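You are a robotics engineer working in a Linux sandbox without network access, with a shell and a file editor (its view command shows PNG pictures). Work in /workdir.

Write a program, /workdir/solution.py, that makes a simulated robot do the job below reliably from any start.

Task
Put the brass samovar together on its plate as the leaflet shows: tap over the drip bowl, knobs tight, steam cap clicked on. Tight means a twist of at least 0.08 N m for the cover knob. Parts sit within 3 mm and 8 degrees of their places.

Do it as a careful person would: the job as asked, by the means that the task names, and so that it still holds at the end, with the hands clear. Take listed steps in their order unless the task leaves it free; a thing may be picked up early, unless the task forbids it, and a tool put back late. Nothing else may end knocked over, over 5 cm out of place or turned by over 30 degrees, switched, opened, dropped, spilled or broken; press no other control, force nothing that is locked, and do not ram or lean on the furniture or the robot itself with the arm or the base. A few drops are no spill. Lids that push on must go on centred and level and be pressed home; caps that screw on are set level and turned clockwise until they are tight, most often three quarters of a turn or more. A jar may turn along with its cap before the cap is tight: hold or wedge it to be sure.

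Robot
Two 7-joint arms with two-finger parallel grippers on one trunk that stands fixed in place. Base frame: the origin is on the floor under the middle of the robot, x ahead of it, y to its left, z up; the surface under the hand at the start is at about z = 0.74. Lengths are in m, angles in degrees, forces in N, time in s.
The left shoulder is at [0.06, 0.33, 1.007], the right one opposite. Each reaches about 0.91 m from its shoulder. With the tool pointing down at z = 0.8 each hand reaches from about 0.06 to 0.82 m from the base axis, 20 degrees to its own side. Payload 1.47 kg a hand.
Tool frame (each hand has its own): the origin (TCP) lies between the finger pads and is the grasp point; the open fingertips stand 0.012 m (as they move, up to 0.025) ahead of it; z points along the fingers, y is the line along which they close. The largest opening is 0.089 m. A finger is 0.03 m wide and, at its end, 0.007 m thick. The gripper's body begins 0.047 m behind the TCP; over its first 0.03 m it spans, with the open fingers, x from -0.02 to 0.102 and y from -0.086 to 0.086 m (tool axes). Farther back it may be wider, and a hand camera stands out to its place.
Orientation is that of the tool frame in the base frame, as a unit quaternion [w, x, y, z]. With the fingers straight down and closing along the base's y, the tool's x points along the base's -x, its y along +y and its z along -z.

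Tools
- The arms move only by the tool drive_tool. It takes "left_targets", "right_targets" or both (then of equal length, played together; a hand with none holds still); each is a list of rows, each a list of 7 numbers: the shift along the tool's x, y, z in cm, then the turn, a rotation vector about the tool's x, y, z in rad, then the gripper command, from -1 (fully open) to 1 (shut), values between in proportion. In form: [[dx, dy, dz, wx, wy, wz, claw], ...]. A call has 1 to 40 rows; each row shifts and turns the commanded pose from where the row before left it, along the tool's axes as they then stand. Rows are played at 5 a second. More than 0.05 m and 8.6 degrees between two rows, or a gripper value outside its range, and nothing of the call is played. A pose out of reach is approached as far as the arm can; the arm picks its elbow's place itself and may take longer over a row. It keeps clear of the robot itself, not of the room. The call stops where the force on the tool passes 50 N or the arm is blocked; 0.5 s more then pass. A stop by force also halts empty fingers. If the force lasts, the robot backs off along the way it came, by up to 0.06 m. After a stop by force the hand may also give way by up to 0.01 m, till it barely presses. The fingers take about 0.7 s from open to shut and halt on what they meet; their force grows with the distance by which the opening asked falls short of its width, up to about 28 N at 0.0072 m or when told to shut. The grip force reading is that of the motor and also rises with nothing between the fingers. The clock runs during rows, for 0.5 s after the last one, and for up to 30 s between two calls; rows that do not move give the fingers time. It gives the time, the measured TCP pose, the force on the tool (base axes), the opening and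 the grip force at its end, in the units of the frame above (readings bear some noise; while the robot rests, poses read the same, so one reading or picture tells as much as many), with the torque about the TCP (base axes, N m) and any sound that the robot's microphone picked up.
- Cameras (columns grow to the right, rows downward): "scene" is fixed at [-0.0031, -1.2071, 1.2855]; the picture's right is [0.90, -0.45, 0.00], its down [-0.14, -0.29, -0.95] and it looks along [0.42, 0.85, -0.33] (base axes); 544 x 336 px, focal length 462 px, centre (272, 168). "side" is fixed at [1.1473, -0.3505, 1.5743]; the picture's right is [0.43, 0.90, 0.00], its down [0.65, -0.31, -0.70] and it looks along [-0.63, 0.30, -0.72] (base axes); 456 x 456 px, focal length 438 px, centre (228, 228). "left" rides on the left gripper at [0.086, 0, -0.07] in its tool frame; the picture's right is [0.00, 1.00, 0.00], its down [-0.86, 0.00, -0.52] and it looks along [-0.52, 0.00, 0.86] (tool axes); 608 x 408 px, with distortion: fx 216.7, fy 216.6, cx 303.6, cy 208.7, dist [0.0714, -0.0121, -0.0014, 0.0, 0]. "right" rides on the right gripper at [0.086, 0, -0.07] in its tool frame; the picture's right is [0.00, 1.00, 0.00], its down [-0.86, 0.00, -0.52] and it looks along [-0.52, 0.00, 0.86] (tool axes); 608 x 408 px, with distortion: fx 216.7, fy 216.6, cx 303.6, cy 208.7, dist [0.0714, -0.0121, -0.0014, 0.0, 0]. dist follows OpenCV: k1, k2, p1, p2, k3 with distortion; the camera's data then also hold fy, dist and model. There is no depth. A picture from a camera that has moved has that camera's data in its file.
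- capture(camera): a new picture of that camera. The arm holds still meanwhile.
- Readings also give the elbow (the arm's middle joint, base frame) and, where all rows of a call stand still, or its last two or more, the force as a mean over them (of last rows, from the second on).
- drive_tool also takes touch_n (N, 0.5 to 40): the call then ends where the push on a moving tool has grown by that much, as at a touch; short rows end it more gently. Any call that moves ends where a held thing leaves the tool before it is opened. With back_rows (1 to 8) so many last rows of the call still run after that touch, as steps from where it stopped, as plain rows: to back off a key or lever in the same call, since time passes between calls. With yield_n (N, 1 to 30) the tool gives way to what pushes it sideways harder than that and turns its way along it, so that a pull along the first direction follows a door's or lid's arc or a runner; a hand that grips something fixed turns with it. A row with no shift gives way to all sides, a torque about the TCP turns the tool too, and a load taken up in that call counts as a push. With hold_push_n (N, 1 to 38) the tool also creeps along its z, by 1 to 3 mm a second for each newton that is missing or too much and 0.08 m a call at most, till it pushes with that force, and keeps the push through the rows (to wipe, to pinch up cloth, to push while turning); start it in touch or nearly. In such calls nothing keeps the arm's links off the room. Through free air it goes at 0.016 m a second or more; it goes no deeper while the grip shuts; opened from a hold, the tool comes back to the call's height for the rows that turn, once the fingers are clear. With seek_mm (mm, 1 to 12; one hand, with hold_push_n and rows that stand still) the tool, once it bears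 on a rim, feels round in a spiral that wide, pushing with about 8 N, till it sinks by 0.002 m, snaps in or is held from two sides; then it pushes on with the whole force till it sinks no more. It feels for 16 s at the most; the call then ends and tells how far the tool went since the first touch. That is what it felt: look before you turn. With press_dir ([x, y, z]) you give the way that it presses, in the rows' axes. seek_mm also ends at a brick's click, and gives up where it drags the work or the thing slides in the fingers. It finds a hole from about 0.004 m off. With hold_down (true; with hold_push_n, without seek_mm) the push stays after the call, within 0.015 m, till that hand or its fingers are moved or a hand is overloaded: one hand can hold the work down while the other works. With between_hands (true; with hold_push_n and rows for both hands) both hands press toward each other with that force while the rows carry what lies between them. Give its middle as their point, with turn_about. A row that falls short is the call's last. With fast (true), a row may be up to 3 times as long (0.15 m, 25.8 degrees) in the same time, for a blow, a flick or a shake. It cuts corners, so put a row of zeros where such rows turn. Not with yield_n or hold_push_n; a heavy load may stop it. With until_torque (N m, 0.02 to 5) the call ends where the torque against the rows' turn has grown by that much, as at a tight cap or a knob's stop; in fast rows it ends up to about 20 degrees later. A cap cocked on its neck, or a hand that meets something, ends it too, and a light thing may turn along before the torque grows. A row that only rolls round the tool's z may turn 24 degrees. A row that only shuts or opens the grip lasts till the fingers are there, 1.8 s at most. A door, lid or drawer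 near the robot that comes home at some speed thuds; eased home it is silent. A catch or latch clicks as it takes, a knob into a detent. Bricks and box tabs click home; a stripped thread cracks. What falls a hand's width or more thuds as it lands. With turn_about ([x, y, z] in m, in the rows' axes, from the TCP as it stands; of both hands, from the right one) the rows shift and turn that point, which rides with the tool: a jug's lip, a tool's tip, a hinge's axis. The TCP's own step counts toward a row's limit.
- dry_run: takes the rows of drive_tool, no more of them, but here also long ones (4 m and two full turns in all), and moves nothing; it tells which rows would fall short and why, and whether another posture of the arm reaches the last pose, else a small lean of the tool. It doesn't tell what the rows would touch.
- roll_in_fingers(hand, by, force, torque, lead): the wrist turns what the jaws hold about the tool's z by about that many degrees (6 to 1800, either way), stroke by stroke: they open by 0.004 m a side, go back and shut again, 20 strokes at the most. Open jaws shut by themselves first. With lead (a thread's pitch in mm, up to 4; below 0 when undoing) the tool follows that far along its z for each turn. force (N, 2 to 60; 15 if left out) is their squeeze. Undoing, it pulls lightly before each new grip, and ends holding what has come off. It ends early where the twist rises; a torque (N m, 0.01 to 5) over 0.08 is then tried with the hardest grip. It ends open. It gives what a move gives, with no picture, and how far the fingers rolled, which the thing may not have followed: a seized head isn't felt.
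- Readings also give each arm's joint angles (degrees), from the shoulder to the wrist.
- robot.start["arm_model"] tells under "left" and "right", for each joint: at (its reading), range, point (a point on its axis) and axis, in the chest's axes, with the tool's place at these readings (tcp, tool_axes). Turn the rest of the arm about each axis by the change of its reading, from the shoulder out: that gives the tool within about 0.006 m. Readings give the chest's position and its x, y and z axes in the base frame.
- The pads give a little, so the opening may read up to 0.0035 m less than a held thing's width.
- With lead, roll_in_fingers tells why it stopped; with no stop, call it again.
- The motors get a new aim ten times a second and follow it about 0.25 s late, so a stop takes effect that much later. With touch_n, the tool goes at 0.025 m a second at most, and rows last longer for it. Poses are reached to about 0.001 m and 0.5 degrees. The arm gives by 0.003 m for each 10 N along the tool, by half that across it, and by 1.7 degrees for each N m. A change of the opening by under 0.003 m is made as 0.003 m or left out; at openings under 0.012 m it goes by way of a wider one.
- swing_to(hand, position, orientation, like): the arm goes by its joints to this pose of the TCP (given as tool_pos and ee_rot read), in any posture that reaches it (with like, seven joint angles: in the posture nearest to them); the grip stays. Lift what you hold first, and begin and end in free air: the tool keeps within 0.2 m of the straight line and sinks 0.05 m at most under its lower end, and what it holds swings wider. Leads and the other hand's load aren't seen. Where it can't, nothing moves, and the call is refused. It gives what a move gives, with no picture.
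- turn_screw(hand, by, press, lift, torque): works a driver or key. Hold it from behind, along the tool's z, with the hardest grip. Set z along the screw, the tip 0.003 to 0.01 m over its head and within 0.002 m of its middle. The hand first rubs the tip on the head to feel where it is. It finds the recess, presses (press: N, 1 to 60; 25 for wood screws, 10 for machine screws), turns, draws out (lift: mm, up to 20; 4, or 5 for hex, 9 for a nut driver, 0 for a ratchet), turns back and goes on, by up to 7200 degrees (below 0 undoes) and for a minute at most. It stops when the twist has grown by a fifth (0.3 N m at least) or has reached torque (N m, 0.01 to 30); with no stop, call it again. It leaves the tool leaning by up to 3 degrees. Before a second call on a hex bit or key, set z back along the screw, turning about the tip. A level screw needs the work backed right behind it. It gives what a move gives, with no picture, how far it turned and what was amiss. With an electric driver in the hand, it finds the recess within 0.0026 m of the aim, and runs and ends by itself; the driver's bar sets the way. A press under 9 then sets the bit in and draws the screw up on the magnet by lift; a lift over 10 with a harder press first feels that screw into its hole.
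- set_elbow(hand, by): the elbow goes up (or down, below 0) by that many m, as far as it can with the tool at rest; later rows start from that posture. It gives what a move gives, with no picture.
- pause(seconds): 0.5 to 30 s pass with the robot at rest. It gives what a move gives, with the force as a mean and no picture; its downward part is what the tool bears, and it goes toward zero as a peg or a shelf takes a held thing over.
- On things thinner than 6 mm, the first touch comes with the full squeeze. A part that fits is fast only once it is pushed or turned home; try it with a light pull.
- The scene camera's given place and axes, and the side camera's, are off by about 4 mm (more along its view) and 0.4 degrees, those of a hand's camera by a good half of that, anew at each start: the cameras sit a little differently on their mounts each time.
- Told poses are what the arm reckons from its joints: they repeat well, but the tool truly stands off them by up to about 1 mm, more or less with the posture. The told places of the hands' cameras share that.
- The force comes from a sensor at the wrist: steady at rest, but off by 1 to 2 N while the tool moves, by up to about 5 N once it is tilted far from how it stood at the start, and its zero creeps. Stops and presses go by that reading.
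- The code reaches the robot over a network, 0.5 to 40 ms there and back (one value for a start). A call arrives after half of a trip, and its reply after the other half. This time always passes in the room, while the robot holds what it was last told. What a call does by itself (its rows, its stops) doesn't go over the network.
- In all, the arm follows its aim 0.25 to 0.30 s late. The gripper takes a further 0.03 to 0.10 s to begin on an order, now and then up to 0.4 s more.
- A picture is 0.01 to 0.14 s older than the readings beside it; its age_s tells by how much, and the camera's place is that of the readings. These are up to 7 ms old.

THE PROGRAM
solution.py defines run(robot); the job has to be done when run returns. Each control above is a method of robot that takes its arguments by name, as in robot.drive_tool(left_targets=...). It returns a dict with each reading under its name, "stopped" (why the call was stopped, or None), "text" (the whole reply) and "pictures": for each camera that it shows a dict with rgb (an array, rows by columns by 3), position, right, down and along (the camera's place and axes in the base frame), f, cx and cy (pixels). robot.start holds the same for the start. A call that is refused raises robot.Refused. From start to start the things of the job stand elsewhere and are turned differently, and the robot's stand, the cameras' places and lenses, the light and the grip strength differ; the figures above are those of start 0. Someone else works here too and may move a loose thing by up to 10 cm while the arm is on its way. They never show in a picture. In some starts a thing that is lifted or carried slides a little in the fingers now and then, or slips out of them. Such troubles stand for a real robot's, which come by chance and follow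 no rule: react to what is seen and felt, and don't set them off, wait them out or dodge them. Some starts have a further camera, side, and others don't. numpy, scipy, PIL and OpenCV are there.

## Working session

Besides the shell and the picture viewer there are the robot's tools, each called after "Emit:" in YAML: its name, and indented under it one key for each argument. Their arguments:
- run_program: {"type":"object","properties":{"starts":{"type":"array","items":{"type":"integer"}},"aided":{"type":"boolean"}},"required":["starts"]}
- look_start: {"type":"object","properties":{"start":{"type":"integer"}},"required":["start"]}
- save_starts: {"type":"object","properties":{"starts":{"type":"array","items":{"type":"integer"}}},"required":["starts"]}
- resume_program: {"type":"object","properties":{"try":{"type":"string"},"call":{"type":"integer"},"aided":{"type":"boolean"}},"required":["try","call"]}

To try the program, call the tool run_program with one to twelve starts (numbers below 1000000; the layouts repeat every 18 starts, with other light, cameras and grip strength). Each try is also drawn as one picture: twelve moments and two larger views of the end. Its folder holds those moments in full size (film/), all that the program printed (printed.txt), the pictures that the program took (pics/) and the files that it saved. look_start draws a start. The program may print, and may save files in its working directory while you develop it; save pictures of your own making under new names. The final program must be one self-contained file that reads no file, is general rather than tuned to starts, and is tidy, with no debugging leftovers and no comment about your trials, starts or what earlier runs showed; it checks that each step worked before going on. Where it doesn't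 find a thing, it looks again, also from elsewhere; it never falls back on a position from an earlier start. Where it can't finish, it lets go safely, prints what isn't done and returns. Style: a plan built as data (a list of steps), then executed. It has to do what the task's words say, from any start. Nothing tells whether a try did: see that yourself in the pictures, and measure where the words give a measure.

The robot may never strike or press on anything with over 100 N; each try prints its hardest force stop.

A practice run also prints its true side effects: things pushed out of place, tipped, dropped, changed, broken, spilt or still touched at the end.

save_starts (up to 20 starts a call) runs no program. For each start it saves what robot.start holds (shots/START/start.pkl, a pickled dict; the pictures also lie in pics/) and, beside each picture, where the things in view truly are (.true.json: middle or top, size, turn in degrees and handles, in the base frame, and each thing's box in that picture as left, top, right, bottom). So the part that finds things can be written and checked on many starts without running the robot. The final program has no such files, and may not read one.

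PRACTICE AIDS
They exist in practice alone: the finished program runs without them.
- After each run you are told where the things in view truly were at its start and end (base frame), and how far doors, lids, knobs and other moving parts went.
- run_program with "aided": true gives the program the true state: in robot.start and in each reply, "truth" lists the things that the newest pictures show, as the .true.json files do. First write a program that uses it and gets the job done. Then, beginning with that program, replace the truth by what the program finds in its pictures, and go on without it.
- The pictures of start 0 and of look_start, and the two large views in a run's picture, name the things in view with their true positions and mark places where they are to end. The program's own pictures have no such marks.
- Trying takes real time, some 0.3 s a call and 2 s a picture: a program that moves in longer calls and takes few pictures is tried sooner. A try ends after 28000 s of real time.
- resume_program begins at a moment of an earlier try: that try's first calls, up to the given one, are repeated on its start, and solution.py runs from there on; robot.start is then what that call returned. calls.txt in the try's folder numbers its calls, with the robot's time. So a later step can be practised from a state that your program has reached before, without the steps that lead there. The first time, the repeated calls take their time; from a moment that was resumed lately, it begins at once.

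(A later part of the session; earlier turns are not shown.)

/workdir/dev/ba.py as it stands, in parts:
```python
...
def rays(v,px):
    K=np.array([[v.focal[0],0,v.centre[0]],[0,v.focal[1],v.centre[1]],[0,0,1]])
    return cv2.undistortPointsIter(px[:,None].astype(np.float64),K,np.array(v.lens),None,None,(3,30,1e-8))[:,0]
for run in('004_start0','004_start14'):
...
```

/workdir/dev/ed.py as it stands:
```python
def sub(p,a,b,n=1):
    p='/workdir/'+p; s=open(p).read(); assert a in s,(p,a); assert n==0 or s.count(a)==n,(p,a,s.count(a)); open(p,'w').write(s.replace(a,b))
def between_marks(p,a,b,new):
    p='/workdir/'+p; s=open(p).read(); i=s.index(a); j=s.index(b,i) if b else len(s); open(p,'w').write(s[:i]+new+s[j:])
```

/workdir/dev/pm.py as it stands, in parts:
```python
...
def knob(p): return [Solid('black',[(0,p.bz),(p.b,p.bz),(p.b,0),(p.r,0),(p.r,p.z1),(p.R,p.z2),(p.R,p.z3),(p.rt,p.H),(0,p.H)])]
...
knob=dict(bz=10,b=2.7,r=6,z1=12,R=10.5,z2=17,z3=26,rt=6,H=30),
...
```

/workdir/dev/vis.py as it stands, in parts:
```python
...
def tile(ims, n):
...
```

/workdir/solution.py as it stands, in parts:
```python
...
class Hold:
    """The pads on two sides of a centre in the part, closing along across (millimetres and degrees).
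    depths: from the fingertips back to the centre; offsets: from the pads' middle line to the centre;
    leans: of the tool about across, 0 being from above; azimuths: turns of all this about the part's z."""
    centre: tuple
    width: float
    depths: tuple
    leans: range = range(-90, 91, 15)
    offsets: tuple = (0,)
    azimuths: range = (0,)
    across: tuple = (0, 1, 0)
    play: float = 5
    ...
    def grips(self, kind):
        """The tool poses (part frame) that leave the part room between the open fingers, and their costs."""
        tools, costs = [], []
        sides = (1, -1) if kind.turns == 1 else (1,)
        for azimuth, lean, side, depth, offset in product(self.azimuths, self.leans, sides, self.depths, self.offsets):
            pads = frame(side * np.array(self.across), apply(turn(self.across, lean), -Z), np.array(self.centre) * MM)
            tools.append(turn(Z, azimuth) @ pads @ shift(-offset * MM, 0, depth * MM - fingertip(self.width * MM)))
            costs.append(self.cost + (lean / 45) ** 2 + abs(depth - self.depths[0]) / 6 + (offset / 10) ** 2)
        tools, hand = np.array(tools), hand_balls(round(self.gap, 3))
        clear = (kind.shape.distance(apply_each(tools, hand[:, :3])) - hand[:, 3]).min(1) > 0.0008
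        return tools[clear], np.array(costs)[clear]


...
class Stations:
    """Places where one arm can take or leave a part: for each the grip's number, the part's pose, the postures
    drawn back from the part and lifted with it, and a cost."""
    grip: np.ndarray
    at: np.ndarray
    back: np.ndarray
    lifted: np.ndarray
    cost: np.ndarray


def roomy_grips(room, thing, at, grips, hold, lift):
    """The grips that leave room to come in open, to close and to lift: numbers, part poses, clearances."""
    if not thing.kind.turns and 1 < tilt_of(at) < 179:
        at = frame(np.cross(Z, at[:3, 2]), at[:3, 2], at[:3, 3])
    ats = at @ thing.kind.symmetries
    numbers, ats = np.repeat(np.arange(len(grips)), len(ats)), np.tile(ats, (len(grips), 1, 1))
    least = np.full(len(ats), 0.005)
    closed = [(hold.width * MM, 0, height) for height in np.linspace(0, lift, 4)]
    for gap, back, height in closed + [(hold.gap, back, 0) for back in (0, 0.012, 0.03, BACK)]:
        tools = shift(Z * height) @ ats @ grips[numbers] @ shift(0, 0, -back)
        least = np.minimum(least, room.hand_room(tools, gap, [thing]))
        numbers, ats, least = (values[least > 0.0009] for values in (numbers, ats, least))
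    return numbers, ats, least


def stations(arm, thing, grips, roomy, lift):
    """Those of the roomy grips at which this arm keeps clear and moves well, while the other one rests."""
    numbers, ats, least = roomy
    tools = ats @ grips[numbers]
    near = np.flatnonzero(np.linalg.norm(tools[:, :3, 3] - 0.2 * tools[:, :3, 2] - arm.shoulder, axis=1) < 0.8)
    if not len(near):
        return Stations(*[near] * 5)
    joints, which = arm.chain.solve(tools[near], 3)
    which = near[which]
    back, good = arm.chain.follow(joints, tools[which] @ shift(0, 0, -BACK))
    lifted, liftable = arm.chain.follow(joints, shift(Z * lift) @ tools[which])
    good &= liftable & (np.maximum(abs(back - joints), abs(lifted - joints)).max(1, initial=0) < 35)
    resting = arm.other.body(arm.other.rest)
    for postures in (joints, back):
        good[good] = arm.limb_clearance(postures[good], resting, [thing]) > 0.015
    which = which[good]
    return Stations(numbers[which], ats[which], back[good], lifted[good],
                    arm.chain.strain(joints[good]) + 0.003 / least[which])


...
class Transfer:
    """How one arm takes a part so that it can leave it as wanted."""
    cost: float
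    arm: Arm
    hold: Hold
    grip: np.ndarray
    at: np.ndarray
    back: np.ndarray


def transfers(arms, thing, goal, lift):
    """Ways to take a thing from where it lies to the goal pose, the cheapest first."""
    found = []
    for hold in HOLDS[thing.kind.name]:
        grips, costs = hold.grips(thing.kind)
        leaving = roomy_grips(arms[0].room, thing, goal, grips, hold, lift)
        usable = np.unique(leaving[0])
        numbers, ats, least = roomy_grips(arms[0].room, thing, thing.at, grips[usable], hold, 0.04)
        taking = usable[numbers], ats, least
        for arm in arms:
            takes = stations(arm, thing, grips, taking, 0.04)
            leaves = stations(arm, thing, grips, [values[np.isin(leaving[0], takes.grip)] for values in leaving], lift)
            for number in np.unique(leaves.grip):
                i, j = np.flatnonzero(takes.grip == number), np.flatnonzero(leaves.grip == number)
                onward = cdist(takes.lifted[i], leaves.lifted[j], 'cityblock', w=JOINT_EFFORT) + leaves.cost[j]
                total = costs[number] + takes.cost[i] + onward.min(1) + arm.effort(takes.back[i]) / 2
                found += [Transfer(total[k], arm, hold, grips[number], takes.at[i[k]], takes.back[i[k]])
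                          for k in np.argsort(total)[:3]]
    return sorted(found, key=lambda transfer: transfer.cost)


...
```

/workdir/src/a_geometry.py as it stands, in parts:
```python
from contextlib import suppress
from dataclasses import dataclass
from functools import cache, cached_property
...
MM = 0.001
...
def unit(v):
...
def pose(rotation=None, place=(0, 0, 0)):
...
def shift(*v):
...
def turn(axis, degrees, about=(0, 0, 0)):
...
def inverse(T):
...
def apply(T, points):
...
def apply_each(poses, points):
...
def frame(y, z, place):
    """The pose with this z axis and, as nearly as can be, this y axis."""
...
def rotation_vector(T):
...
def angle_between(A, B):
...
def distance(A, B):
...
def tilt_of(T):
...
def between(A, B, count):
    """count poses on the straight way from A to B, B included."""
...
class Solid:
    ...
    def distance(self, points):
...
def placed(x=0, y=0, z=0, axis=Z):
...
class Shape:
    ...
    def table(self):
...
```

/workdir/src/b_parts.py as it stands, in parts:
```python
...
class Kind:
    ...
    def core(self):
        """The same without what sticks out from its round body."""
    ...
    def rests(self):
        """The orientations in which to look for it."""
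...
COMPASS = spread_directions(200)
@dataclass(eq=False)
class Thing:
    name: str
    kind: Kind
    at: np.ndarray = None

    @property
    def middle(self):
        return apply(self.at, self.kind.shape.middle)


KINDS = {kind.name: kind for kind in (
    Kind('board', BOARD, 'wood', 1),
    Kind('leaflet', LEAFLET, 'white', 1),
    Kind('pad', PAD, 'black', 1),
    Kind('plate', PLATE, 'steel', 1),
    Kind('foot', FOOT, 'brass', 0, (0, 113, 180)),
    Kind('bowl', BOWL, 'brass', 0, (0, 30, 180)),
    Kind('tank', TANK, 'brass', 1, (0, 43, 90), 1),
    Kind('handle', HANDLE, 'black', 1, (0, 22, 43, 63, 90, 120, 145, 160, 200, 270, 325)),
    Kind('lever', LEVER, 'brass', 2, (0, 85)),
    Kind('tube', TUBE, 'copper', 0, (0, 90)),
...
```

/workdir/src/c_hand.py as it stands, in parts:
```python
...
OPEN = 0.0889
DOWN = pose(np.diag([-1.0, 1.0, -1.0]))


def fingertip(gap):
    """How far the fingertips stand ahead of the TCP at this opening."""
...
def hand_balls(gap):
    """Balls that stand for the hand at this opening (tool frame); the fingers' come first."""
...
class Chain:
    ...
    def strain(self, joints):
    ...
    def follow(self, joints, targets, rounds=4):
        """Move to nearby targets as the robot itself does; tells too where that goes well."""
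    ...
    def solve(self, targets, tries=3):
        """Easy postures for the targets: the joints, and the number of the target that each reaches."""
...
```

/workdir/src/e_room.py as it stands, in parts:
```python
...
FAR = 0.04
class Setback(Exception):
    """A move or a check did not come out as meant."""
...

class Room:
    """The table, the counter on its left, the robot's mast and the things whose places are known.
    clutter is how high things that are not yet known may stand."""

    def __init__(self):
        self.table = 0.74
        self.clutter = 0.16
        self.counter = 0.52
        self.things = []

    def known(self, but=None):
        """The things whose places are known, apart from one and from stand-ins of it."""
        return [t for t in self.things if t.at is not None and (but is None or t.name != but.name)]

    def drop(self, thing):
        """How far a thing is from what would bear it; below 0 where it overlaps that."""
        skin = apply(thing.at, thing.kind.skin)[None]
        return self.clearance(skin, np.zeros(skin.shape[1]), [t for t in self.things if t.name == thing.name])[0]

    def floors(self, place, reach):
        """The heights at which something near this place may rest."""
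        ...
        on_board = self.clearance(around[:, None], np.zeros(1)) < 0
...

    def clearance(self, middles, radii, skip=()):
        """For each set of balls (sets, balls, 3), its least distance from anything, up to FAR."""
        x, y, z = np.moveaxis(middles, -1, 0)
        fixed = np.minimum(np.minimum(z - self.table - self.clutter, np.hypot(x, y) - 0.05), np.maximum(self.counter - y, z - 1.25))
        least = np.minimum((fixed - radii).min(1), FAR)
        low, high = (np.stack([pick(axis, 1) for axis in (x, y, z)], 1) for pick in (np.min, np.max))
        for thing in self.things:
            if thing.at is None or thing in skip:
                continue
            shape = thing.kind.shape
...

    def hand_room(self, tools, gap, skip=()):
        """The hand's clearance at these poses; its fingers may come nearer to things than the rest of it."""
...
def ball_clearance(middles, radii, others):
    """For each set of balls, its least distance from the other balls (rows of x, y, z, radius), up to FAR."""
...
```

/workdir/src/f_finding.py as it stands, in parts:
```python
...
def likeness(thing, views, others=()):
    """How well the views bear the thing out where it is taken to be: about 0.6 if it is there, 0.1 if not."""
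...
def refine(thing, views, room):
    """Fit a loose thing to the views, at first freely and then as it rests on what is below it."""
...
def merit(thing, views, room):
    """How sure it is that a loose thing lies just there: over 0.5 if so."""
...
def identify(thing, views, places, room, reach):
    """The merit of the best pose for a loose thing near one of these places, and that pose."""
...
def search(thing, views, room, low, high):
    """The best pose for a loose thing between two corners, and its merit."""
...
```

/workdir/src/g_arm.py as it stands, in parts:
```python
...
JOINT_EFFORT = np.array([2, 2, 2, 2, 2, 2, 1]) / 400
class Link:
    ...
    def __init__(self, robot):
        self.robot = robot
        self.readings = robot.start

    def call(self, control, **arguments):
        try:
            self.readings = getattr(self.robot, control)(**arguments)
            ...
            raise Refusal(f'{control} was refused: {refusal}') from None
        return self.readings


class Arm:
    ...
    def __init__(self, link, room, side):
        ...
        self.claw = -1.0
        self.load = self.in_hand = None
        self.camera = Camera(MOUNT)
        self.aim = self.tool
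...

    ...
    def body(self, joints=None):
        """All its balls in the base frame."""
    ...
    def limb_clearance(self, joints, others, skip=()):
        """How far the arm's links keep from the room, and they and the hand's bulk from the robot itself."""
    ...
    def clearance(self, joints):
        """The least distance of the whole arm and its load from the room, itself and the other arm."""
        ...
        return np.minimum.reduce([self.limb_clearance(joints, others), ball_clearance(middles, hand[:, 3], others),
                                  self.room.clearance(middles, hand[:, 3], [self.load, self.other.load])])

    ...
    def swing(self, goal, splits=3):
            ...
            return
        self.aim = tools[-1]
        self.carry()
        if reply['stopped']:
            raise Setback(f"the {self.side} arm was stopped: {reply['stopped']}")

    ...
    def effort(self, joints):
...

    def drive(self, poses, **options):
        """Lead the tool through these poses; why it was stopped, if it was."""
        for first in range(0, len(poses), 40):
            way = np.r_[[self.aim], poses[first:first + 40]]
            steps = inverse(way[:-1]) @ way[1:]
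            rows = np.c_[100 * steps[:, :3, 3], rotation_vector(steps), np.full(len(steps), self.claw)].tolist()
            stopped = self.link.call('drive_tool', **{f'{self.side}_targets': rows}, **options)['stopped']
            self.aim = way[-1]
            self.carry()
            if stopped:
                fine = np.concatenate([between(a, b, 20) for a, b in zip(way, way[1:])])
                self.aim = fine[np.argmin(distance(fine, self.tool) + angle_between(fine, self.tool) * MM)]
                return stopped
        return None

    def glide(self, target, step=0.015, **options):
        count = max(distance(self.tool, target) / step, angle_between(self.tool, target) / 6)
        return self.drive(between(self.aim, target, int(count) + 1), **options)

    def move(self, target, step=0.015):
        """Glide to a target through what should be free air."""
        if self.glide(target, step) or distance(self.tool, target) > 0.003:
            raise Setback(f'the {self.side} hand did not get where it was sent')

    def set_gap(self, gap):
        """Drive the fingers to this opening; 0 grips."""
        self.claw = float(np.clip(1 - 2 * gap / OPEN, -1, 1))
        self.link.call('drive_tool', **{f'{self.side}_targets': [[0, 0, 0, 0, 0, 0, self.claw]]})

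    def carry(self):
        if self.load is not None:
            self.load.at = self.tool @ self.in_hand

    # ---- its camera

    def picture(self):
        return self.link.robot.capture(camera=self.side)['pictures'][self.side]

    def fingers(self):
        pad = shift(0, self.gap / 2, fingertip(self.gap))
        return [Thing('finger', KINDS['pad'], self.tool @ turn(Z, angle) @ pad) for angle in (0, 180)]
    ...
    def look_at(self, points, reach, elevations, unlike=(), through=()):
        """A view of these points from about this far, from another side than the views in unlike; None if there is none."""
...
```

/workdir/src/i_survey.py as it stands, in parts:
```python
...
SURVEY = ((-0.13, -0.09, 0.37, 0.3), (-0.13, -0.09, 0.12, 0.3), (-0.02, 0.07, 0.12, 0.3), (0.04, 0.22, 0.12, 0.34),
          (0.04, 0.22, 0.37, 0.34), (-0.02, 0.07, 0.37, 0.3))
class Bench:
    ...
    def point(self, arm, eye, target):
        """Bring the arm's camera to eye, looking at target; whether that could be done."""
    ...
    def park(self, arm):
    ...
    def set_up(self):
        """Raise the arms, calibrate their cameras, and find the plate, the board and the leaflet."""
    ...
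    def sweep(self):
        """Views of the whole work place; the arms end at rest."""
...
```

Emit:
resume_program:
  try: "021_start8"
  call: 313
  aided: true

```text
start 8: the program ran to its end; ended at 615 s after 37 calls; force stops 0; side effects: none; picture: runs/022_start8/film.png
truly, at the start (base frame, m): keyhole plate middle [0.583, 0.03, 0.757], turned -90.0 degrees; samovar foot middle [0.463, 0.181, 0.777], turned 75.0 degrees; drip bowl middle [0.47, 0.305, 0.769], turned -90.0 degrees; samovar tank middle [0.73, 0.242, 0.814], turned -36.0 degrees; tap lever middle [0.636, 0.436, 0.777], turned 100.0 degrees; fire tube middle [0.629, 0.553, 0.76], turned 0.0 degrees; tank cover middle [0.495, -0.155, 0.763], turned -90.0 degrees; side handle middle [0.484, 0.458, 0.757], turned 22.0 degrees; side handle middle [0.475, -0.386, 0.757], turned 62.0 degrees; chimney crown middle [0.618, -0.154, 0.77], turned 149.0 degrees; little teapot middle [0.653, -0.36, 0.786], turned 143.0 degrees; little teapot top middle [0.801, 0.065, 0.755], turned -108.0 degrees; cover knob middle [0.698, -0.235, 0.762], turned 144.0 degrees; cover knob middle [0.594, -0.227, 0.762], turned 15.0 degrees; steam cap middle [0.463, -0.24, 0.76], turned -2.0 degrees; samovar parts board middle [0.58, 0.03, 0.756], turned -90.0 degrees
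truly, at the end (base frame, m): keyhole plate middle [0.583, 0.03, 0.757], turned -90.0 degrees; samovar foot middle [0.629, 0.03, 0.781], turned 59.0 degrees; drip bowl middle [0.52, 0.03, 0.773], turned -27.0 degrees; samovar tank middle [0.601, 0.033, 0.857], turned -97.0 degrees; tap lever middle [0.54, 0.041, 0.86], turned 83.0 degrees; fire tube middle [0.629, 0.553, 0.76], turned 0.0 degrees; tank cover middle [0.627, 0.03, 0.925], turned -97.0 degrees; side handle middle [0.638, 0.108, 0.899], turned 83.0 degrees; side handle middle [0.618, -0.049, 0.899], turned -97.0 degrees; chimney crown middle [0.618, -0.154, 0.77], turned 149.0 degrees; little teapot middle [0.653, -0.36, 0.786], turned 143.0 degrees; little teapot top middle [0.801, 0.065, 0.755], turned -108.0 degrees; cover knob middle [0.696, -0.232, 0.763], turned 118.0 degrees; cover knob middle [0.632, 0.076, 0.939], turned 85.0 degrees; steam cap middle [0.583, 0.035, 0.935], turned 172.0 degrees; samovar parts board middle [0.58, 0.03, 0.756], turned -90.0 degrees
start [0.6288 0.0798 0.9667] [ 1.  -0.5  0.1] [0.01 0.08 0.01] 144.6 []
120 [0.6284 0.08   0.9668] [ 1.6 -0.8  0.2] [-0.12  0.09 -0.01] 30.4 []
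push [0.6292 0.0799 0.9663] [-2.4  1.5 10.2] [-0.02  0.19 -0.04] 30.5 []
[('tank', [0.602, 0.031, 0.858], -90.0, 0), ('cover', [0.629, 0.033, 0.925], -90.0, 0), ('knob', [0.629, 0.08, 0.939], 140.0, 0)]
0 [0.6292 0.0799 0.9663] [-1.3  0.2  9.7] [-0.05  0.16  0.  ] 27.5 []
4 [0.6291 0.0799 0.9659] [-0.8  0.2  9.3] [-0.09  0.18  0.01] 16.2 []
7 [0.6293 0.0795 0.966 ] [-1.1  0.4  9.7] [-0.08  0.13  0.03] 7.9 []
8 [0.6294 0.0797 0.9659] [-0.6  0.3  9.7] [-0.01  0.09  0.05] 4.7 []
9 [0.6296 0.0798 0.9659] [-0.6  0.   9.9] [0.02 0.12 0.07] 1.9 []
10 [0.63   0.0797 0.9663] [ 0.4 -0.4  9. ] [0.01 0.08 0.07] -1.0 []
11 [0.6304 0.0798 0.9662] [0.5 0.4 9.4] [0.07 0.05 0.08] -3.7 []
12 [0.6305 0.0797 0.9661] [ 0.6 -0.2  9.5] [0.07 0.2  0.11] -6.5 []
13 [0.6303 0.0802 0.966 ] [1.3 0.2 9. ] [0.01 0.03 0.1 ] -9.4 []
14 [0.6303 0.0803 0.9656] [ 1.  -0.1  9. ] [-0.05  0.06  0.11] -12.1 []
15 [0.6308 0.0803 0.9652] [1.2 0.  9.1] [0.02 0.13 0.1 ] -15.3 []
16 [0.6303 0.08   0.9651] [ 1.9 -0.2  8. ] [0.09 0.09 0.05] -18.0 []
17 [0.63   0.0803 0.9649] [1.7 0.6 8.3] [-0.06  0.06  0.08] -20.9 []
18 [0.6307 0.0799 0.9647] [ 0.8 -0.2  8.5] [0.03 0.09 0.12] -23.6 []
19 [0.6304 0.08   0.9646] [ 1.5 -0.4  7.3] [0.03 0.05 0.09] -26.3 []
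20 [0.6306 0.0799 0.9646] [1.8 0.  7. ] [0.01 0.01 0.11] -29.1 []
21 [0.6303 0.0807 0.9643] [ 1.7 -0.3  6.6] [0.07 0.04 0.13] -32.2 []
22 [0.6303 0.0802 0.9643] [2.  0.1 6.9] [ 0.05 -0.01  0.13] -34.8 []
23 [0.6308 0.0802 0.9642] [ 1.7 -0.2  7.1] [-0.06  0.03  0.14] -37.7 []
24 [0.6306 0.0801 0.9642] [2.  0.1 6.1] [0.1  0.04 0.17] -40.6 []
[('tank', [0.599, 0.035, 0.857], -99.0, 2), ('cover', [0.624, 0.033, 0.926], -100.0, 2), ('knob', [0.631, 0.08, 0.939], 82.0, 2)]
back [0.6301 0.0801 0.9641] [1.5 0.7 7.3] [0.04 0.11 0.02] -38.9 []
up [0.6301 0.0802 0.9641] [ 1.9 -0.6  4.8] [0.02 0.08 0.04] -38.9 []
up [0.6298 0.0803 0.9639] [ 2.2 -0.5  2.3] [ 0.05 -0.01  0.05] -38.8 []
up [0.6297 0.0804 0.9639] [ 2.4 -0.3  2.9] [ 0.05 -0.02  0.06] -38.8 []
up [0.6292 0.0804 0.9641] [ 2.5 -0.1  2.6] [ 0.11 -0.02  0.06] -38.7 []
up [0.6284 0.0803 0.9643] [ 2.8 -0.4  0.7] [ 0.12 -0.15  0.08] -38.7 []
[('tank', [0.601, 0.033, 0.857], -97.0, 0), ('cover', [0.627, 0.03, 0.925], -97.0, 0), ('knob', [0.632, 0.076, 0.939], 85.0, 0)]
== end at call 350 clock 614.7 real 62
```

```bash
cd /workdir; grep -h -E "^merit|^like|^down|^seated|take |check " runs/0{10,11,12,13,14,15,16,19}_start8/printed.txt | sed 's/np.float64//g' | cut -c1-130 | head -70; grep -h "c1.00" runs/012_start8/log.txt | grep "1x\[0.0, 0.0, 0.0" | cut -c1-200; grep -h "c1.00" runs/01[01]_start8/log.txt | grep "1x\[0.0, 0.0, 0.0" | cut -c1-200
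```

```text
     take tank 1 true-mine [ 0.  -0.3 -0.2] tilt 0/0.2 yaw 54.0/54.2
merit [(0.85), (0.65)] [(0.73), (0.62)]
down True [ 0.0003 -0.0003  0.0008] [ 0.4  0.5 -2.8]
     check tank 1 true-mine [ 0.5 -1.9  0.7] tilt 0/0.2 yaw 5.0/1.6
seated [ 0.0008 -0.0006 -0.    ] 0.19160187346222093
    raise Setback(f'no way to take the {step.part}')
<run_path>.Setback: no way to take the lever
     take tank 1 true-mine [-0.  -0.5 -0.2] tilt 0/0.2 yaw 54.0/54.4
merit [(0.85), (0.64)] [(0.71), (0.61)]
like 0.43
like 0.46
down True [0.0003 0.0001 0.0011] [ 0.2  0.1 -3.1]
     check tank 1 true-mine [-0.1 -0.8  0.5] tilt 0/0.2 yaw 1.0/0.6
seated [0.0005 0.     0.0004] 0.22415596619054262
     take lever 1 true-mine [ 0.2 -0.6  0.1] tilt 0/0.1 yaw 190.0/9.0
merit [(0.47), (0.39)] [(0.54), (0.47)]
like 0.58
like 0.55
down False [-0.0002  0.0003  0.0045] [ 0.5 -0.1 -0.3]
     check lever 1 true-mine [-0.6  0.4 -1.6] tilt 0/0.3 yaw 181.0/0.6
seated [-0.0003 -0.0003  0.0026] 0.3006996129035318
     take handle 2 true-mine [ 0.9 -0.1  0.4] tilt 43/42.6 yaw 112.0/21.7
merit [(0.63), (0.53)] [(0.67), (0.59)]
like 0.67
down True [0.0001 0.0001 0.0043] [0.5 0.1 0.6]
     check handle 2 true-mine [-0.  -0.4  0.2] tilt 4/0.4 yaw 181.0/90.3
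seated [0.0004 0.0005 0.003 ] 0.4457799653534379
     take handle 1 true-mine [-0.9 -0.2  0.3] tilt 43/42.5 yaw 152.0/61.6
merit [(0.69), (0.89)] [(0.71), (0.82)]
like 0.77
down True [ 0.0003 -0.0005  0.0039] [0.1 0.1 0.9]
     check handle 1 true-mine [ 0.3 -1.  -0.7] tilt 3/0.4 yaw 0.0/-89.8
seated [0.0006 0.     0.0042] 0.3567981173000997
    raise Setback(f'no way to take the {step.part}')
<run_path>.Setback: no way to take the tube
     take cover 1 true-mine [-0.5 -0.4 -0.4] tilt 0/0.3 yaw 0.0/-0.1
merit [(0.81), (0.87)] [(0.82), (0.83)]
like 0.6
down True [ 0.0001  0.0006 -0.0002] [0.2 0.8 0.3]
     check cover 1 true-mine [ 0.  -0.1 -0.9] tilt 0/0.2 yaw 0.0/0.2
seated [ 0.0002  0.0005 -0.0004] 0.21546004308901975
     take cap 1 true-mine [-0.4 -0.4 -0.1] tilt 90/90.0 yaw 79.0/-170.3
merit [(0.69), (0.6)] [(0.62), (0.54)]
like 0.5
down True [ 0.0003 -0.0003  0.0111] [ 0.  -1.1  0. ]
like [0.63 0.59]
down True [0.0002 0.     0.0023] [-0.3 -1.2  0.7]
     take knob 2 true-mine [-0.5 -0.6  0.9] tilt 90/90.1 yaw 117.0/-51.5
merit [(0.85), (0.8)] [(0.62), (0.69)]
like [0.43 0.56]
down True [0.0003 0.0003 0.0051] [ 0.7 -0.7  0.7]
     check knob 2 true-mine [-0.  -1.2  0.7] tilt 0/0.7 yaw 182.0/0.1
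seated [0.0005 0.0002 0.0045] 0.7285053486602644
128 t229.4 r22 drive_tool left 1x[0.0, 0.0, 0.0, 0.0, 0.0, 0.0] c1.00  [0.7226, 0.3177, 0.8724] F [-0.5, -0.3, -0.1] M [0.08, 0.09, -0.04] gap 0.0049 26.2  
154 t265.9 r69 drive_tool left 1x[0.0, 0.0, 0.0, 0.0, 0.0, 0.0] c1.00  [0.6358, 0.4365, 0.8169] F [0.0, 0.2, -0.3] M [-0.05, 0.03, -0.01] gap 0.0059 27.3  
176 t300.0 r116 drive_tool left 1x[0.0, 0.0, 0.0, 0.0, 0.0, 0.0] c1.00  [0.4959, 0.4637, 0.7792] F [0.2, -0.4, -0.2] M [0.05, 0.06, -0.03] gap 0.05 28.4  
200 t337.8 r174 drive_tool right 1x[0.0, 0.0, 0.0, 0.0, 0.0, 0.0] c1.00  [0.4847, -0.3703, 0.7805] F [-1.3, 0.1, -0.3] M [-0.07, -0.13, 0.13] gap 0.05 27.8  
128 t229.8 r25 drive_tool left 1x[0.0, 0.0, 0.0, 0.0, 0.0, 0.0] c1.00  [0.7232, 0.3184, 0.8727] F [-0.4, -0.4, -0.4] M [0.19, 0.09, -0.03] gap 0.0049 27.3  
```

```bash
cd /workdir/dev; cat > tmp.py <<'E'
from ed import *
sub('src/a_geometry.py',"from contextlib import suppress\n","from collections import Counter\nfrom contextlib import suppress\n")
sub('src/b_parts.py',"""class Thing:
    name: str
    kind: Kind
    at: np.ndarray = None

    @property
    def middle(self):
        return apply(self.at, self.kind.shape.middle)
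""","""class Thing:
    \"\"\"at: its pose, or None while that is not known; last: the pose that it had before it was lost.\"\"\"
    name: str
    kind: Kind
    at: np.ndarray = None
    last: np.ndarray = None

    @property
    def middle(self):
        return apply(self.at, self.kind.shape.middle)

    def marks(self, below=np.inf):
        \"\"\"Some thirty points spread over it, up to this height in its own frame.\"\"\"
        skin = self.kind.skin[self.kind.skin[:, 2] < below]
        return apply(self.at, skin[::len(skin) // 30 + 1])

    def lose(self):
        if self.at is not None:
            self.last, self.at = self.at, None
""")
between_marks('src/e_room.py',"class Room:","    def known(",'''class Room:
    """The table, the counter on its left, the robot's mast and the things on the table."""

    def __init__(self):
        self.table = 0.74
        self.counter = 0.52
        self.things = []

    @property
    def ceiling(self):
        """How high the things whose places are not known may stand."""
        heights = [min(2 * t.kind.shape.radius + 0.012, 0.16) for t in self.things if t.at is None]
        return self.table + max(heights, default=0)

''')
sub('src/e_room.py',"np.zeros(skin.shape[1]), [t for t in self.things if t.name == thing.name])[0]","np.zeros(skin.shape[1]), [thing])[0]")
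sub('src/e_room.py',"""    def clearance(self, middles, radii, skip=()):
        \"\"\"For each set of balls (sets, balls, 3), its least distance from anything, up to FAR.\"\"\"
        x, y, z = np.moveaxis(middles, -1, 0)
        fixed = np.minimum(np.minimum(z - self.table - self.clutter, np.hypot(x, y) - 0.05), np.maximum(self.counter - y, z - 1.25))
""","""    def clearance(self, middles, radii, skip=(), floor=None):
        \"\"\"For each set of balls (sets, balls, 3), its least distance from anything known, up to FAR.\"\"\"
        x, y, z = np.moveaxis(middles, -1, 0)
        fixed = np.minimum.reduce([z - (floor or self.table), np.hypot(x, y) - 0.05, np.maximum(self.counter - y, z - 1.25)])
        skipped = {thing.name for thing in skip if thing}
""")
sub('src/e_room.py',"if thing.at is None or thing in skip:","if thing.at is None or thing.name in skipped:")
sub('src/g_arm.py',"self.room.clearance(middles, hand[:, 3], [self.load, self.other.load])])","self.room.clearance(middles, hand[:, 3], [self.load], self.room.ceiling)])")
sub('src/g_arm.py',"""        self.load = self.in_hand = None
""","""        self.load = self.in_hand = self.held_at = None
""")
sub('src/g_arm.py',"""        self.aim = tools[-1]
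        self.carry()
""","""        self.aim = self.tool if reply['stopped'] else tools[-1]
        self.carry()
""")
sub('src/g_arm.py',"""        self.readings = robot.start

""","""        self.readings = robot.start
        self.sounds = []

""")
sub('src/g_arm.py',"""        return self.readings

""","""        self.sounds.append(self.readings.get('heard') or '')
        return self.readings

""")
between_marks('src/g_arm.py',"    def drive(self, poses","    # ---- its camera",'''    def drive(self, poses, **options):
        """Lead the tool through these poses; why it was stopped, if it was."""
        for first in range(0, len(poses), 40):
            way = np.r_[[self.aim], poses[first:first + 40]]
            steps = inverse(way[:-1]) @ way[1:]
            rows = np.c_[100 * steps[:, :3, 3], rotation_vector(steps), np.full(len(steps), self.claw)].tolist()
            stopped = self.link.call('drive_tool', **{f'{self.side}_targets': rows}, **options)['stopped']
            self.aim = self.tool if stopped else way[-1]
            self.carry()
            if stopped:
                return stopped
        return None

    def line(self, start, end, step):
        return between(start, end, int(max(distance(start, end) / step, angle_between(start, end) / 6)) + 1)

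    def glide(self, target, step=0.015, **options):
        return self.drive(self.line(self.aim, target, step), **options)

    def move(self, target, step=0.015):
        """Glide to a target through what should be free air."""
        if self.glide(target, step) or distance(self.tool, target) > 0.004:
            self.aim = self.tool
            raise Setback(f'the {self.side} hand did not get where it was sent')

    def postures(self, tools):
        """The postures in which the arm would pass through these tool poses, as far as it can."""
        joints, found = self.joints[None], []
        for tool in tools:
            joints, good = self.chain.follow(joints, tool[None])
            if not good[0]:
                break
            found.append(joints[0])
        return np.reshape(found, (-1, 7))

    def set_gap(self, gap):
        """Drive the fingers to this opening; 0 grips."""
        self.claw = float(np.clip(1 - 2 * gap / OPEN, -1, 1))
        self.drive(self.aim[None])

    def grip(self, width):
        """Shut the fingers on something this wide."""
        before = self.gap
        self.set_gap(0)
        if abs(self.gap + 0.0005 - width) > min(0.004, width * 0.7):
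            self.set_gap(before)
            raise Setback(f'the {self.side} fingers did not meet what they were to hold')

    def carry(self):
        """Keep track of the load, and of its loss."""
        thing = self.load
        if thing is not None:
            thing.at = self.tool @ self.in_hand
            if self.gap < max(self.held_at - 0.012, self.held_at / 3):
                self.load = None
                thing.lose()
                raise Setback(f'the {thing.name} slipped out of the fingers')

''')
sub('src/c_hand.py',"DOWN = pose(np.diag([-1.0, 1.0, -1.0]))\n","")
E
python3 tmp.py
cat > ../src/h_holds.py <<'E'
# ---------------------------------------------------------------- ways to take hold of a part

@dataclass(eq=False)
class Hold:
    """The pads on two sides of a centre in the part, closing along across (millimetres and degrees).
    depths: from the fingertips back to the centre; offsets: from the pads' middle line to the centre;
    leans: of the tool about across, 0 being from above; azimuths: turns of all this about the part's z."""
    centre: tuple
    width: float
    depths: tuple
    leans: range = range(-90, 91, 15)
    offsets: tuple = (0,)
    azimuths: range = (0,)
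    across: tuple = (0, 1, 0)
    play: float = 5
    cost: float = 0

    @property
    def gap(self):
        return min((self.width + 2 * self.play) * MM, OPEN)

    @cache
    def grips(self, kind):
        """The tool poses (part frame) that leave the part room between the open fingers, and their costs."""
        tools, costs = [], []
        sides = (1, -1) if kind.turns == 1 else (1,)
        for azimuth, lean, side, depth, offset in product(self.azimuths, self.leans, sides, self.depths, self.offsets):
            pads = frame(side * np.array(self.across), apply(turn(self.across, lean), -Z), np.array(self.centre) * MM)
            tools.append(turn(Z, azimuth) @ pads @ shift(-offset * MM, 0, depth * MM - fingertip(self.width * MM)))
            costs.append(self.cost + (lean / 45) ** 2 + abs(depth - self.depths[0]) / 6 + (offset / 10) ** 2)
        tools, hand = np.array(tools), hand_balls(round(self.gap, 3))
        clear = (kind.shape.distance(apply_each(tools, hand[:, :3])) - hand[:, 3]).min(1) > 0.0008
        return tools[clear], np.array(costs)[clear]


HALF_ROUND, ROUND = range(0, 180, 15), range(0, 360, 15)
HOLDS = {
    'foot': [Hold((0, 0, 49), 54, (12,), play=7)],
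    'bowl': [Hold((0, 0, 27), 72, (10, 6), play=7)],
    'tank': [Hold((0, 57.4, 125), 5, (28, 17), range(-10, 11, 10), azimuths=ROUND, play=7),
             Hold((0, 57.4, 115), 5, (14,), (-45, -35, -25, 25, 35, 45), azimuths=ROUND, play=7, cost=4)],
    'handle': [Hold((20.7, 0, 26.6), 50, (7, 4.5, 2.5), range(-180, 180, 5), (0, -6, 6, -11, 11), play=4)],
    'lever': [Hold((0, 0, 39), 5.4, (3, 0, -2), offsets=(0, -8, 8), across=(1, 0, 0), play=3.5),
              Hold((0, 0, 33), 29.8, (5, 3), offsets=(0, -8, 8), play=4, cost=5)],
    'tube': [Hold((0, 0, height), 40, (12,), cost=cost) for height, cost in ((118, 0), (130, 1), (85, 2))],
    'cover': [Hold((0, 0, 18), 49.4, (5.5, 3, 0), range(-30, 31, 10), (0, -8, 8), HALF_ROUND)],
    'cap': [Hold((0, 0, 10), 17, (6, 3), offsets=(0, -5, 5, -9, 9), play=4)],
    'knob': [Hold((0, 0, 21), 21, (8, 5, 2), offsets=(0, -5, 5, -9, 9), play=4)],
    'crown': [Hold((0, 0, 29.5), 60, (9, 5), play=6)],
    'pot': [Hold((0, 0, 63.5), 51.2, (4, 1), range(-30, 31, 10), (0, -8, 8), HALF_ROUND),
            Hold((0, 0, 34), 82.6, (8,), range(-75, 76, 15), azimuths=(-30, -15, 0, 15, 30), across=(1, 0, 0), cost=2)],
    'lid': [Hold((0, 0, 25), 14.6, (7, 4), offsets=(0, -7, 7)), Hold((0, 0, 8.5), 48, (5, 2), cost=2)]}

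# The leans about its y in which a part is set down to be taken anew, where that is not just upright.
LAYS = {'foot': (0, 113), 'handle': (43,), 'lever': (85,), 'tube': (0, 90), 'cap': (0, 90), 'knob': (0, 90)}

BACK = 0.05


@dataclass
class Stations:
    """Places where one arm can take or leave a part: for each the grip's number, the part's pose, the postures
    there, drawn back from the part and lifted with it, and a cost."""
    grip: np.ndarray
    at: np.ndarray
    joints: np.ndarray
    back: np.ndarray
    lifted: np.ndarray
    cost: np.ndarray


def roomy_grips(room, thing, at, grips, hold, lift):
    """The grips that leave room to come in open, to close and to lift: numbers, part poses, clearances."""
    if not thing.kind.turns and 1 < tilt_of(at) < 179:
        at = frame(np.cross(Z, at[:3, 2]), at[:3, 2], at[:3, 3])
    ats = at @ thing.kind.symmetries
    numbers, ats = np.repeat(np.arange(len(grips)), len(ats)), np.tile(ats, (len(grips), 1, 1))
    hand = hand_balls(round(hold.gap, 3))
    above = ((ats @ grips[numbers])[:, 2] @ np.c_[hand[:, :3], np.ones(len(hand))].T - hand[:, 3]).min(1, initial=9) > room.table
    numbers, ats, least = numbers[above], ats[above], np.full(above.sum(), 0.005)
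    closed = [(hold.width * MM, 0, height) for height in np.linspace(0, lift, 4)]
    for gap, back, height in closed + [(hold.gap, back, 0) for back in (0, 0.012, 0.03, BACK)]:
        tools = shift(Z * height) @ ats @ grips[numbers] @ shift(0, 0, -back)
        least = np.minimum(least, room.hand_room(tools, gap, [thing]))
        numbers, ats, least = (values[least > 0.0009] for values in (numbers, ats, least))
    return numbers, ats, least


def stations(arm, thing, grips, roomy, lift):
    """Those of the roomy grips at which this arm keeps clear and moves well, while the other one rests."""
    numbers, ats, least = roomy
    tools = ats @ grips[numbers]
    near = np.flatnonzero(np.linalg.norm(tools[:, :3, 3] - 0.2 * tools[:, :3, 2] - arm.shoulder, axis=1) < 0.8)
    if not len(near):
        return Stations(near, np.zeros((0, 4, 4)), *np.zeros((3, 0, 7)), near)
    joints, which = arm.chain.solve(tools[near], 3)
    which = near[which]
    back, good = arm.chain.follow(joints, tools[which] @ shift(0, 0, -BACK))
    lifted, liftable = arm.chain.follow(joints, shift(Z * lift) @ tools[which])
    good &= liftable & (np.maximum(abs(back - joints), abs(lifted - joints)).max(1, initial=0) < 35)
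    resting = arm.other.body(arm.other.rest)
    for postures in (joints, back):
        good[good] = arm.limb_clearance(postures[good], resting, [thing]) > 0.015
    which = which[good]
    return Stations(numbers[which], ats[which], joints[good], back[good], lifted[good],
                    arm.chain.strain(joints[good]) + 0.003 / least[which])


@dataclass
class Transfer:
    """How one arm takes a part so that it can leave it as wanted."""
    cost: float
    arm: Arm
    hold: Hold
    grip: np.ndarray
    at: np.ndarray
    back: np.ndarray
    rise: float


def transfers(arms, thing, rise, goal, lift):
    """Ways to take a thing, raise it by rise, and lower it by lift to the goal pose; the cheapest first."""
    found = []
    for hold in HOLDS[thing.kind.name]:
        if found and hold.cost > 3:
            continue
        grips, costs = hold.grips(thing.kind)
        taking = roomy_grips(arms[0].room, thing, thing.at, grips, hold, rise)
        usable = np.unique(taking[0])
        numbers, ats, least = roomy_grips(arms[0].room, thing, goal, grips[usable], hold, lift)
        leaving = usable[numbers], ats, least
        for arm in arms:
            takes = stations(arm, thing, grips, [values[np.isin(taking[0], leaving[0])] for values in taking], rise)
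            leaves = stations(arm, thing, grips, [values[np.isin(leaving[0], takes.grip)] for values in leaving], lift)
            for number in np.unique(leaves.grip):
                i, j = np.flatnonzero(takes.grip == number), np.flatnonzero(leaves.grip == number)
                onward = cdist(takes.lifted[i], leaves.lifted[j], 'cityblock', w=JOINT_EFFORT) + leaves.cost[j]
                total = costs[number] + takes.cost[i] + onward.min(1) + arm.effort(takes.back[i]) / 2
                found += [Transfer(total[k], arm, hold, grips[number], takes.at[i[k]], takes.back[i[k]], rise)
                          for k in np.argsort(total)[:3]]
    return sorted(found, key=lambda transfer: transfer.cost)


# ---- turning a knob

TWIST = Hold((0, 0, 24), 21, (5,), (0, -15, 15, -30, 30, -45, 45, -60, 60), play=2)
STEADY = {name: Hold((0, 0, height), width, (5,), (-90, -75, -60, 60, 75, 90), (0, -5, 5, -9, 9), play=4)
          for name, height, width in (('knob', 21, 21), ('cap', 11, 17))}
NOTCH = 15


@dataclass
class Stroke:
    """A clockwise swing of the hand round a knob: the postures along it, a NOTCH apart, and the one drawn back."""
    cost: float
    postures: np.ndarray
    back: np.ndarray


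def strokes(arm, knob, others):
    """The strokes round an upright knob that keep this arm clear of the room and of these balls, the best first."""
    grips, costs = TWIST.grips(knob.kind)
    roomy = roomy_grips(arm.room, knob, knob.at, grips, TWIST, 0)
    starts = stations(arm, knob, grips, roomy, 0)
    tools, hand = starts.at @ grips[starts.grip], hand_balls(round(TWIST.gap, 3))
    trails, lengths, live = [starts.joints], np.zeros(len(tools), int), np.arange(len(tools))
    for count in range(22):
        turned = turn(Z, -NOTCH * count, knob.middle) @ tools[live]
        joints, good = arm.chain.follow(trails[-1][live], turned)
        good &= (arm.room.hand_room(turned, TWIST.gap, [knob]) > 0.0005) & (abs(joints - trails[-1][live]).max(1, initial=0) < 30)
        good[good] = np.minimum(arm.limb_clearance(joints[good], others, [knob]),
                                ball_clearance(apply_each(turned[good], hand[:, :3]), hand[:, 3], others)) > 0.012
        trails.append(trails[-1].copy())
        trails[-1][live], live = joints, live[good]
        lengths[live] += 1
    found = [Stroke(100 / length + costs[starts.grip[k]] + starts.cost[k] / 2, np.array(trails)[1:length + 1, k], starts.back[k])
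             for k, length in enumerate(lengths) if length > 4]
    return sorted(found, key=lambda stroke: stroke.cost)
E
python3 - <<'E'
from ed import *
between_marks('src/i_survey.py',"    def sweep(self):",None,'''    def sweep(self, raised=0):
        """Views of the whole work place; the arms end at rest."""
        views, middle = [], self.board.at[:3, 3]
        for arm in self.arms[::-1]:
            for eye, target, side, height in SURVEY:
                y = side * arm.outward
                if self.point(arm, middle + (eye, y - raised * arm.outward, height + raised), middle + (target, y, 0)):
                    views.append(arm.view())
            self.park(arm)
        return views

    def bounds(self):
        return self.board.at[:3, 3] + (-0.26, -0.58, -0.012), self.board.at[:3, 3] + (0.42, 0.57, 0)

    def nearer_arm(self, place):
        return min(self.arms, key=lambda arm: np.linalg.norm(arm.shoulder - place))

    def look(self, arm, points, reach, elevations, unlike=(), through=()):
        """A view of these points by this arm's camera, else by the other one's, while the other arm rests."""
        for arm in (arm, arm.other):
            self.park(arm.other)
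            view = arm.look_at(points, reach, elevations, unlike, through)
            if view is not None:
                return [view]
        return []

    def look_around(self, place):
        """Views of the surface round a place from three sides."""
        points, views = np.array([*place[:2], self.room.table + 0.02]) + 0.1 * COMPASS[::7] * (1, 1, 0), []
        for _ in range(3):
            views += self.look(self.nearer_arm(place), points, 0.28, (58, 45, 75), views)
        return views

    def appraise(self, thing, views):
        """How sure these close views make it that a loose thing lies as it is taken to."""
        return max(merit(thing, views, self.room), likeness(thing, views, self.room.known()) - 0.05)

    def examine(self, thing, arm=None):
        """Look closely at a loose thing and fit it anew: whether it is there, and the views."""
        views, radius = [], thing.kind.core.shape.radius
        for needed in (0.65, 0.55, 0.45):
            views += self.look(arm or self.nearer_arm(thing.middle), thing.marks(), 0.13 + 1.2 * thing.kind.shape.radius,
                               (50, 35, 65, 80), views, [thing])
            if not views:
                break
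            refine(thing, views, self.room)
            sure = self.appraise(thing, views)
            if sure < 0.65:
                rival = Thing(thing.name, thing.kind, identify(thing, views, [thing.middle], self.room, 0.012 + radius / 2)[1])
                thing.at = self.way_round(rival, thing.at) if self.appraise(rival, views) > sure else thing.at
                sure = self.appraise(thing, views)
            if sure > needed:
                return True, views
            if sure < needed - 0.4 + 0.1 * len(views) ** 2:
                break
        return False, views

    def way_round(self, thing, before):
        """The thing's pose; the tube, whose ends look alike, keeps as its top the end that was or is up or outermost."""
        if thing.kind.name != 'tube':
            return thing.at
        top = 3 * Z + (unit(thing.middle - self.board.middle) if before is None else before[:3, 2])
        return thing.at if thing.at[:3, 2] @ top > 0 else thing.at @ turn(X, 180, thing.kind.shape.middle)

    def hunt(self, thing, views, low, high):
        """Examine the likeliest places for a lost thing; the close views that bear it out, or None."""
        views = list(views)
        for _ in range(3):
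            sure, thing.at = search(thing, views, self.room, low, high)
            if sure < 0.25:
                break
            thing.at = self.way_round(thing, thing.last)
            there, close = self.examine(thing)
            if there:
                return close
            views += close
        thing.at = None
        return None

    def find(self, thing):
        """Look for a lost thing near where it was last, then everywhere; close views of it."""
        low, high = self.bounds()
        close = None
        if thing.last is not None:
            place, reach = apply(thing.last, thing.kind.shape.middle), np.array([0.17, 0.17, 1])
            close = self.hunt(thing, self.look_around(place), np.maximum(low, place - reach), np.minimum(high, place + reach))
        for raised in (0, 0.07):
            close = close or self.hunt(thing, self.sweep(raised), low, high)
        if not close:
            raise Setback(f'the {thing.name} was not found')
        return close

    def survey(self):
        """Find all the parts."""
        views = self.set_up() + self.sweep()
        for thing in self.loose:
            sure, thing.at = search(thing, views, self.room, *self.bounds())
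            thing.at = self.way_round(thing, None) if sure > 0.55 else None
        for thing in self.loose:
            if thing.at is None:
                self.hunt(thing, views, *self.bounds())
''')
E
cat > ../src/j_plan.py <<'E'
# ---------------------------------------------------------------- the plan

@dataclass(eq=False)
class Seat:
    """Where a part goes. at: its pose on the base. In millimetres: depth, how far it sinks in; lift, from how high
    it comes; short, how far above the seat it is let go; proud, how far above it comes to rest by its own weight.
    push: the force (N) with which it may be helped in; guide: what it has to go over, if not the base."""
    part: str
    base: str
    at: np.ndarray
    depth: float
    lift: float
    short: float = 0
    proud: float = 0
    push: float = 0
    guide: str = None
    snaps: bool = False


SEATS = {
    'foot': Seat('foot', 'plate', placed(0, 0, 3.6), 4.5, 20, push=8),
    'drip bowl': Seat('bowl', 'plate', placed(-110, 0, 3.6), 4.5, 20, push=6),
    'tank': Seat('tank', 'foot', placed(0, 0, 38), 12, 28, push=5),
    'tap lever': Seat('lever', 'tank', placed(-89, 0, 40.5), 18, 32, short=5),
    'left handle': Seat('handle', 'tank', placed(0, 65.5, 88.4) @ turn(Z, 90), 17.6, 32),
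    'right handle': Seat('handle', 'tank', placed(0, -65.5, 88.4) @ turn(Z, -90), 17.6, 32),
    'fire tube': Seat('tube', 'tank', placed(0, 0, 14), 10, 126, push=6),
    'cover': Seat('cover', 'tank', placed(0, 0, 120), 5, 46, push=6, guide='fire tube'),
    'steam cap': Seat('cap', 'cover', placed(-43.3, 0, 9.7), 7.6, 21, proud=2.2, snaps=True),
    'left knob': Seat('knob', 'cover', placed(0, 46.5, 9.4), 11, 24, proud=4.9),
    'right knob': Seat('knob', 'cover', placed(0, -46.5, 9.4), 11, 24, proud=4.9),
    'crown': Seat('crown', 'fire tube', placed(0, 0, 128), 12, 26, push=6),
    'teapot': Seat('pot', 'crown', placed(0, 0, 26), 10, 24, push=5),
    'teapot top': Seat('lid', 'teapot', placed(0, 0, 61), 7, 20, push=4)}

# Each step is a method of the Fitter and its arguments.
PLAN = [('survey',),
        ('put', 'foot'), ('put', 'drip bowl'),
        ('put', 'tank'),
        ('put', 'tap lever'), ('put', 'left handle'), ('put', 'right handle'),
        ('put', 'fire tube'),
        ('put', 'cover'),
        ('put', 'steam cap'), ('put', 'left knob'), ('put', 'right knob'), ('tighten', 'left knob'), ('tighten', 'right knob'),
        ('put', 'crown'),
        ('put', 'teapot'),
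        ('put', 'teapot top'),
        ('inspect',)]

TRIES = 6
PITCH = 0.8 * MM
TIGHT = 0.08
E
```

```text
(no output)
```

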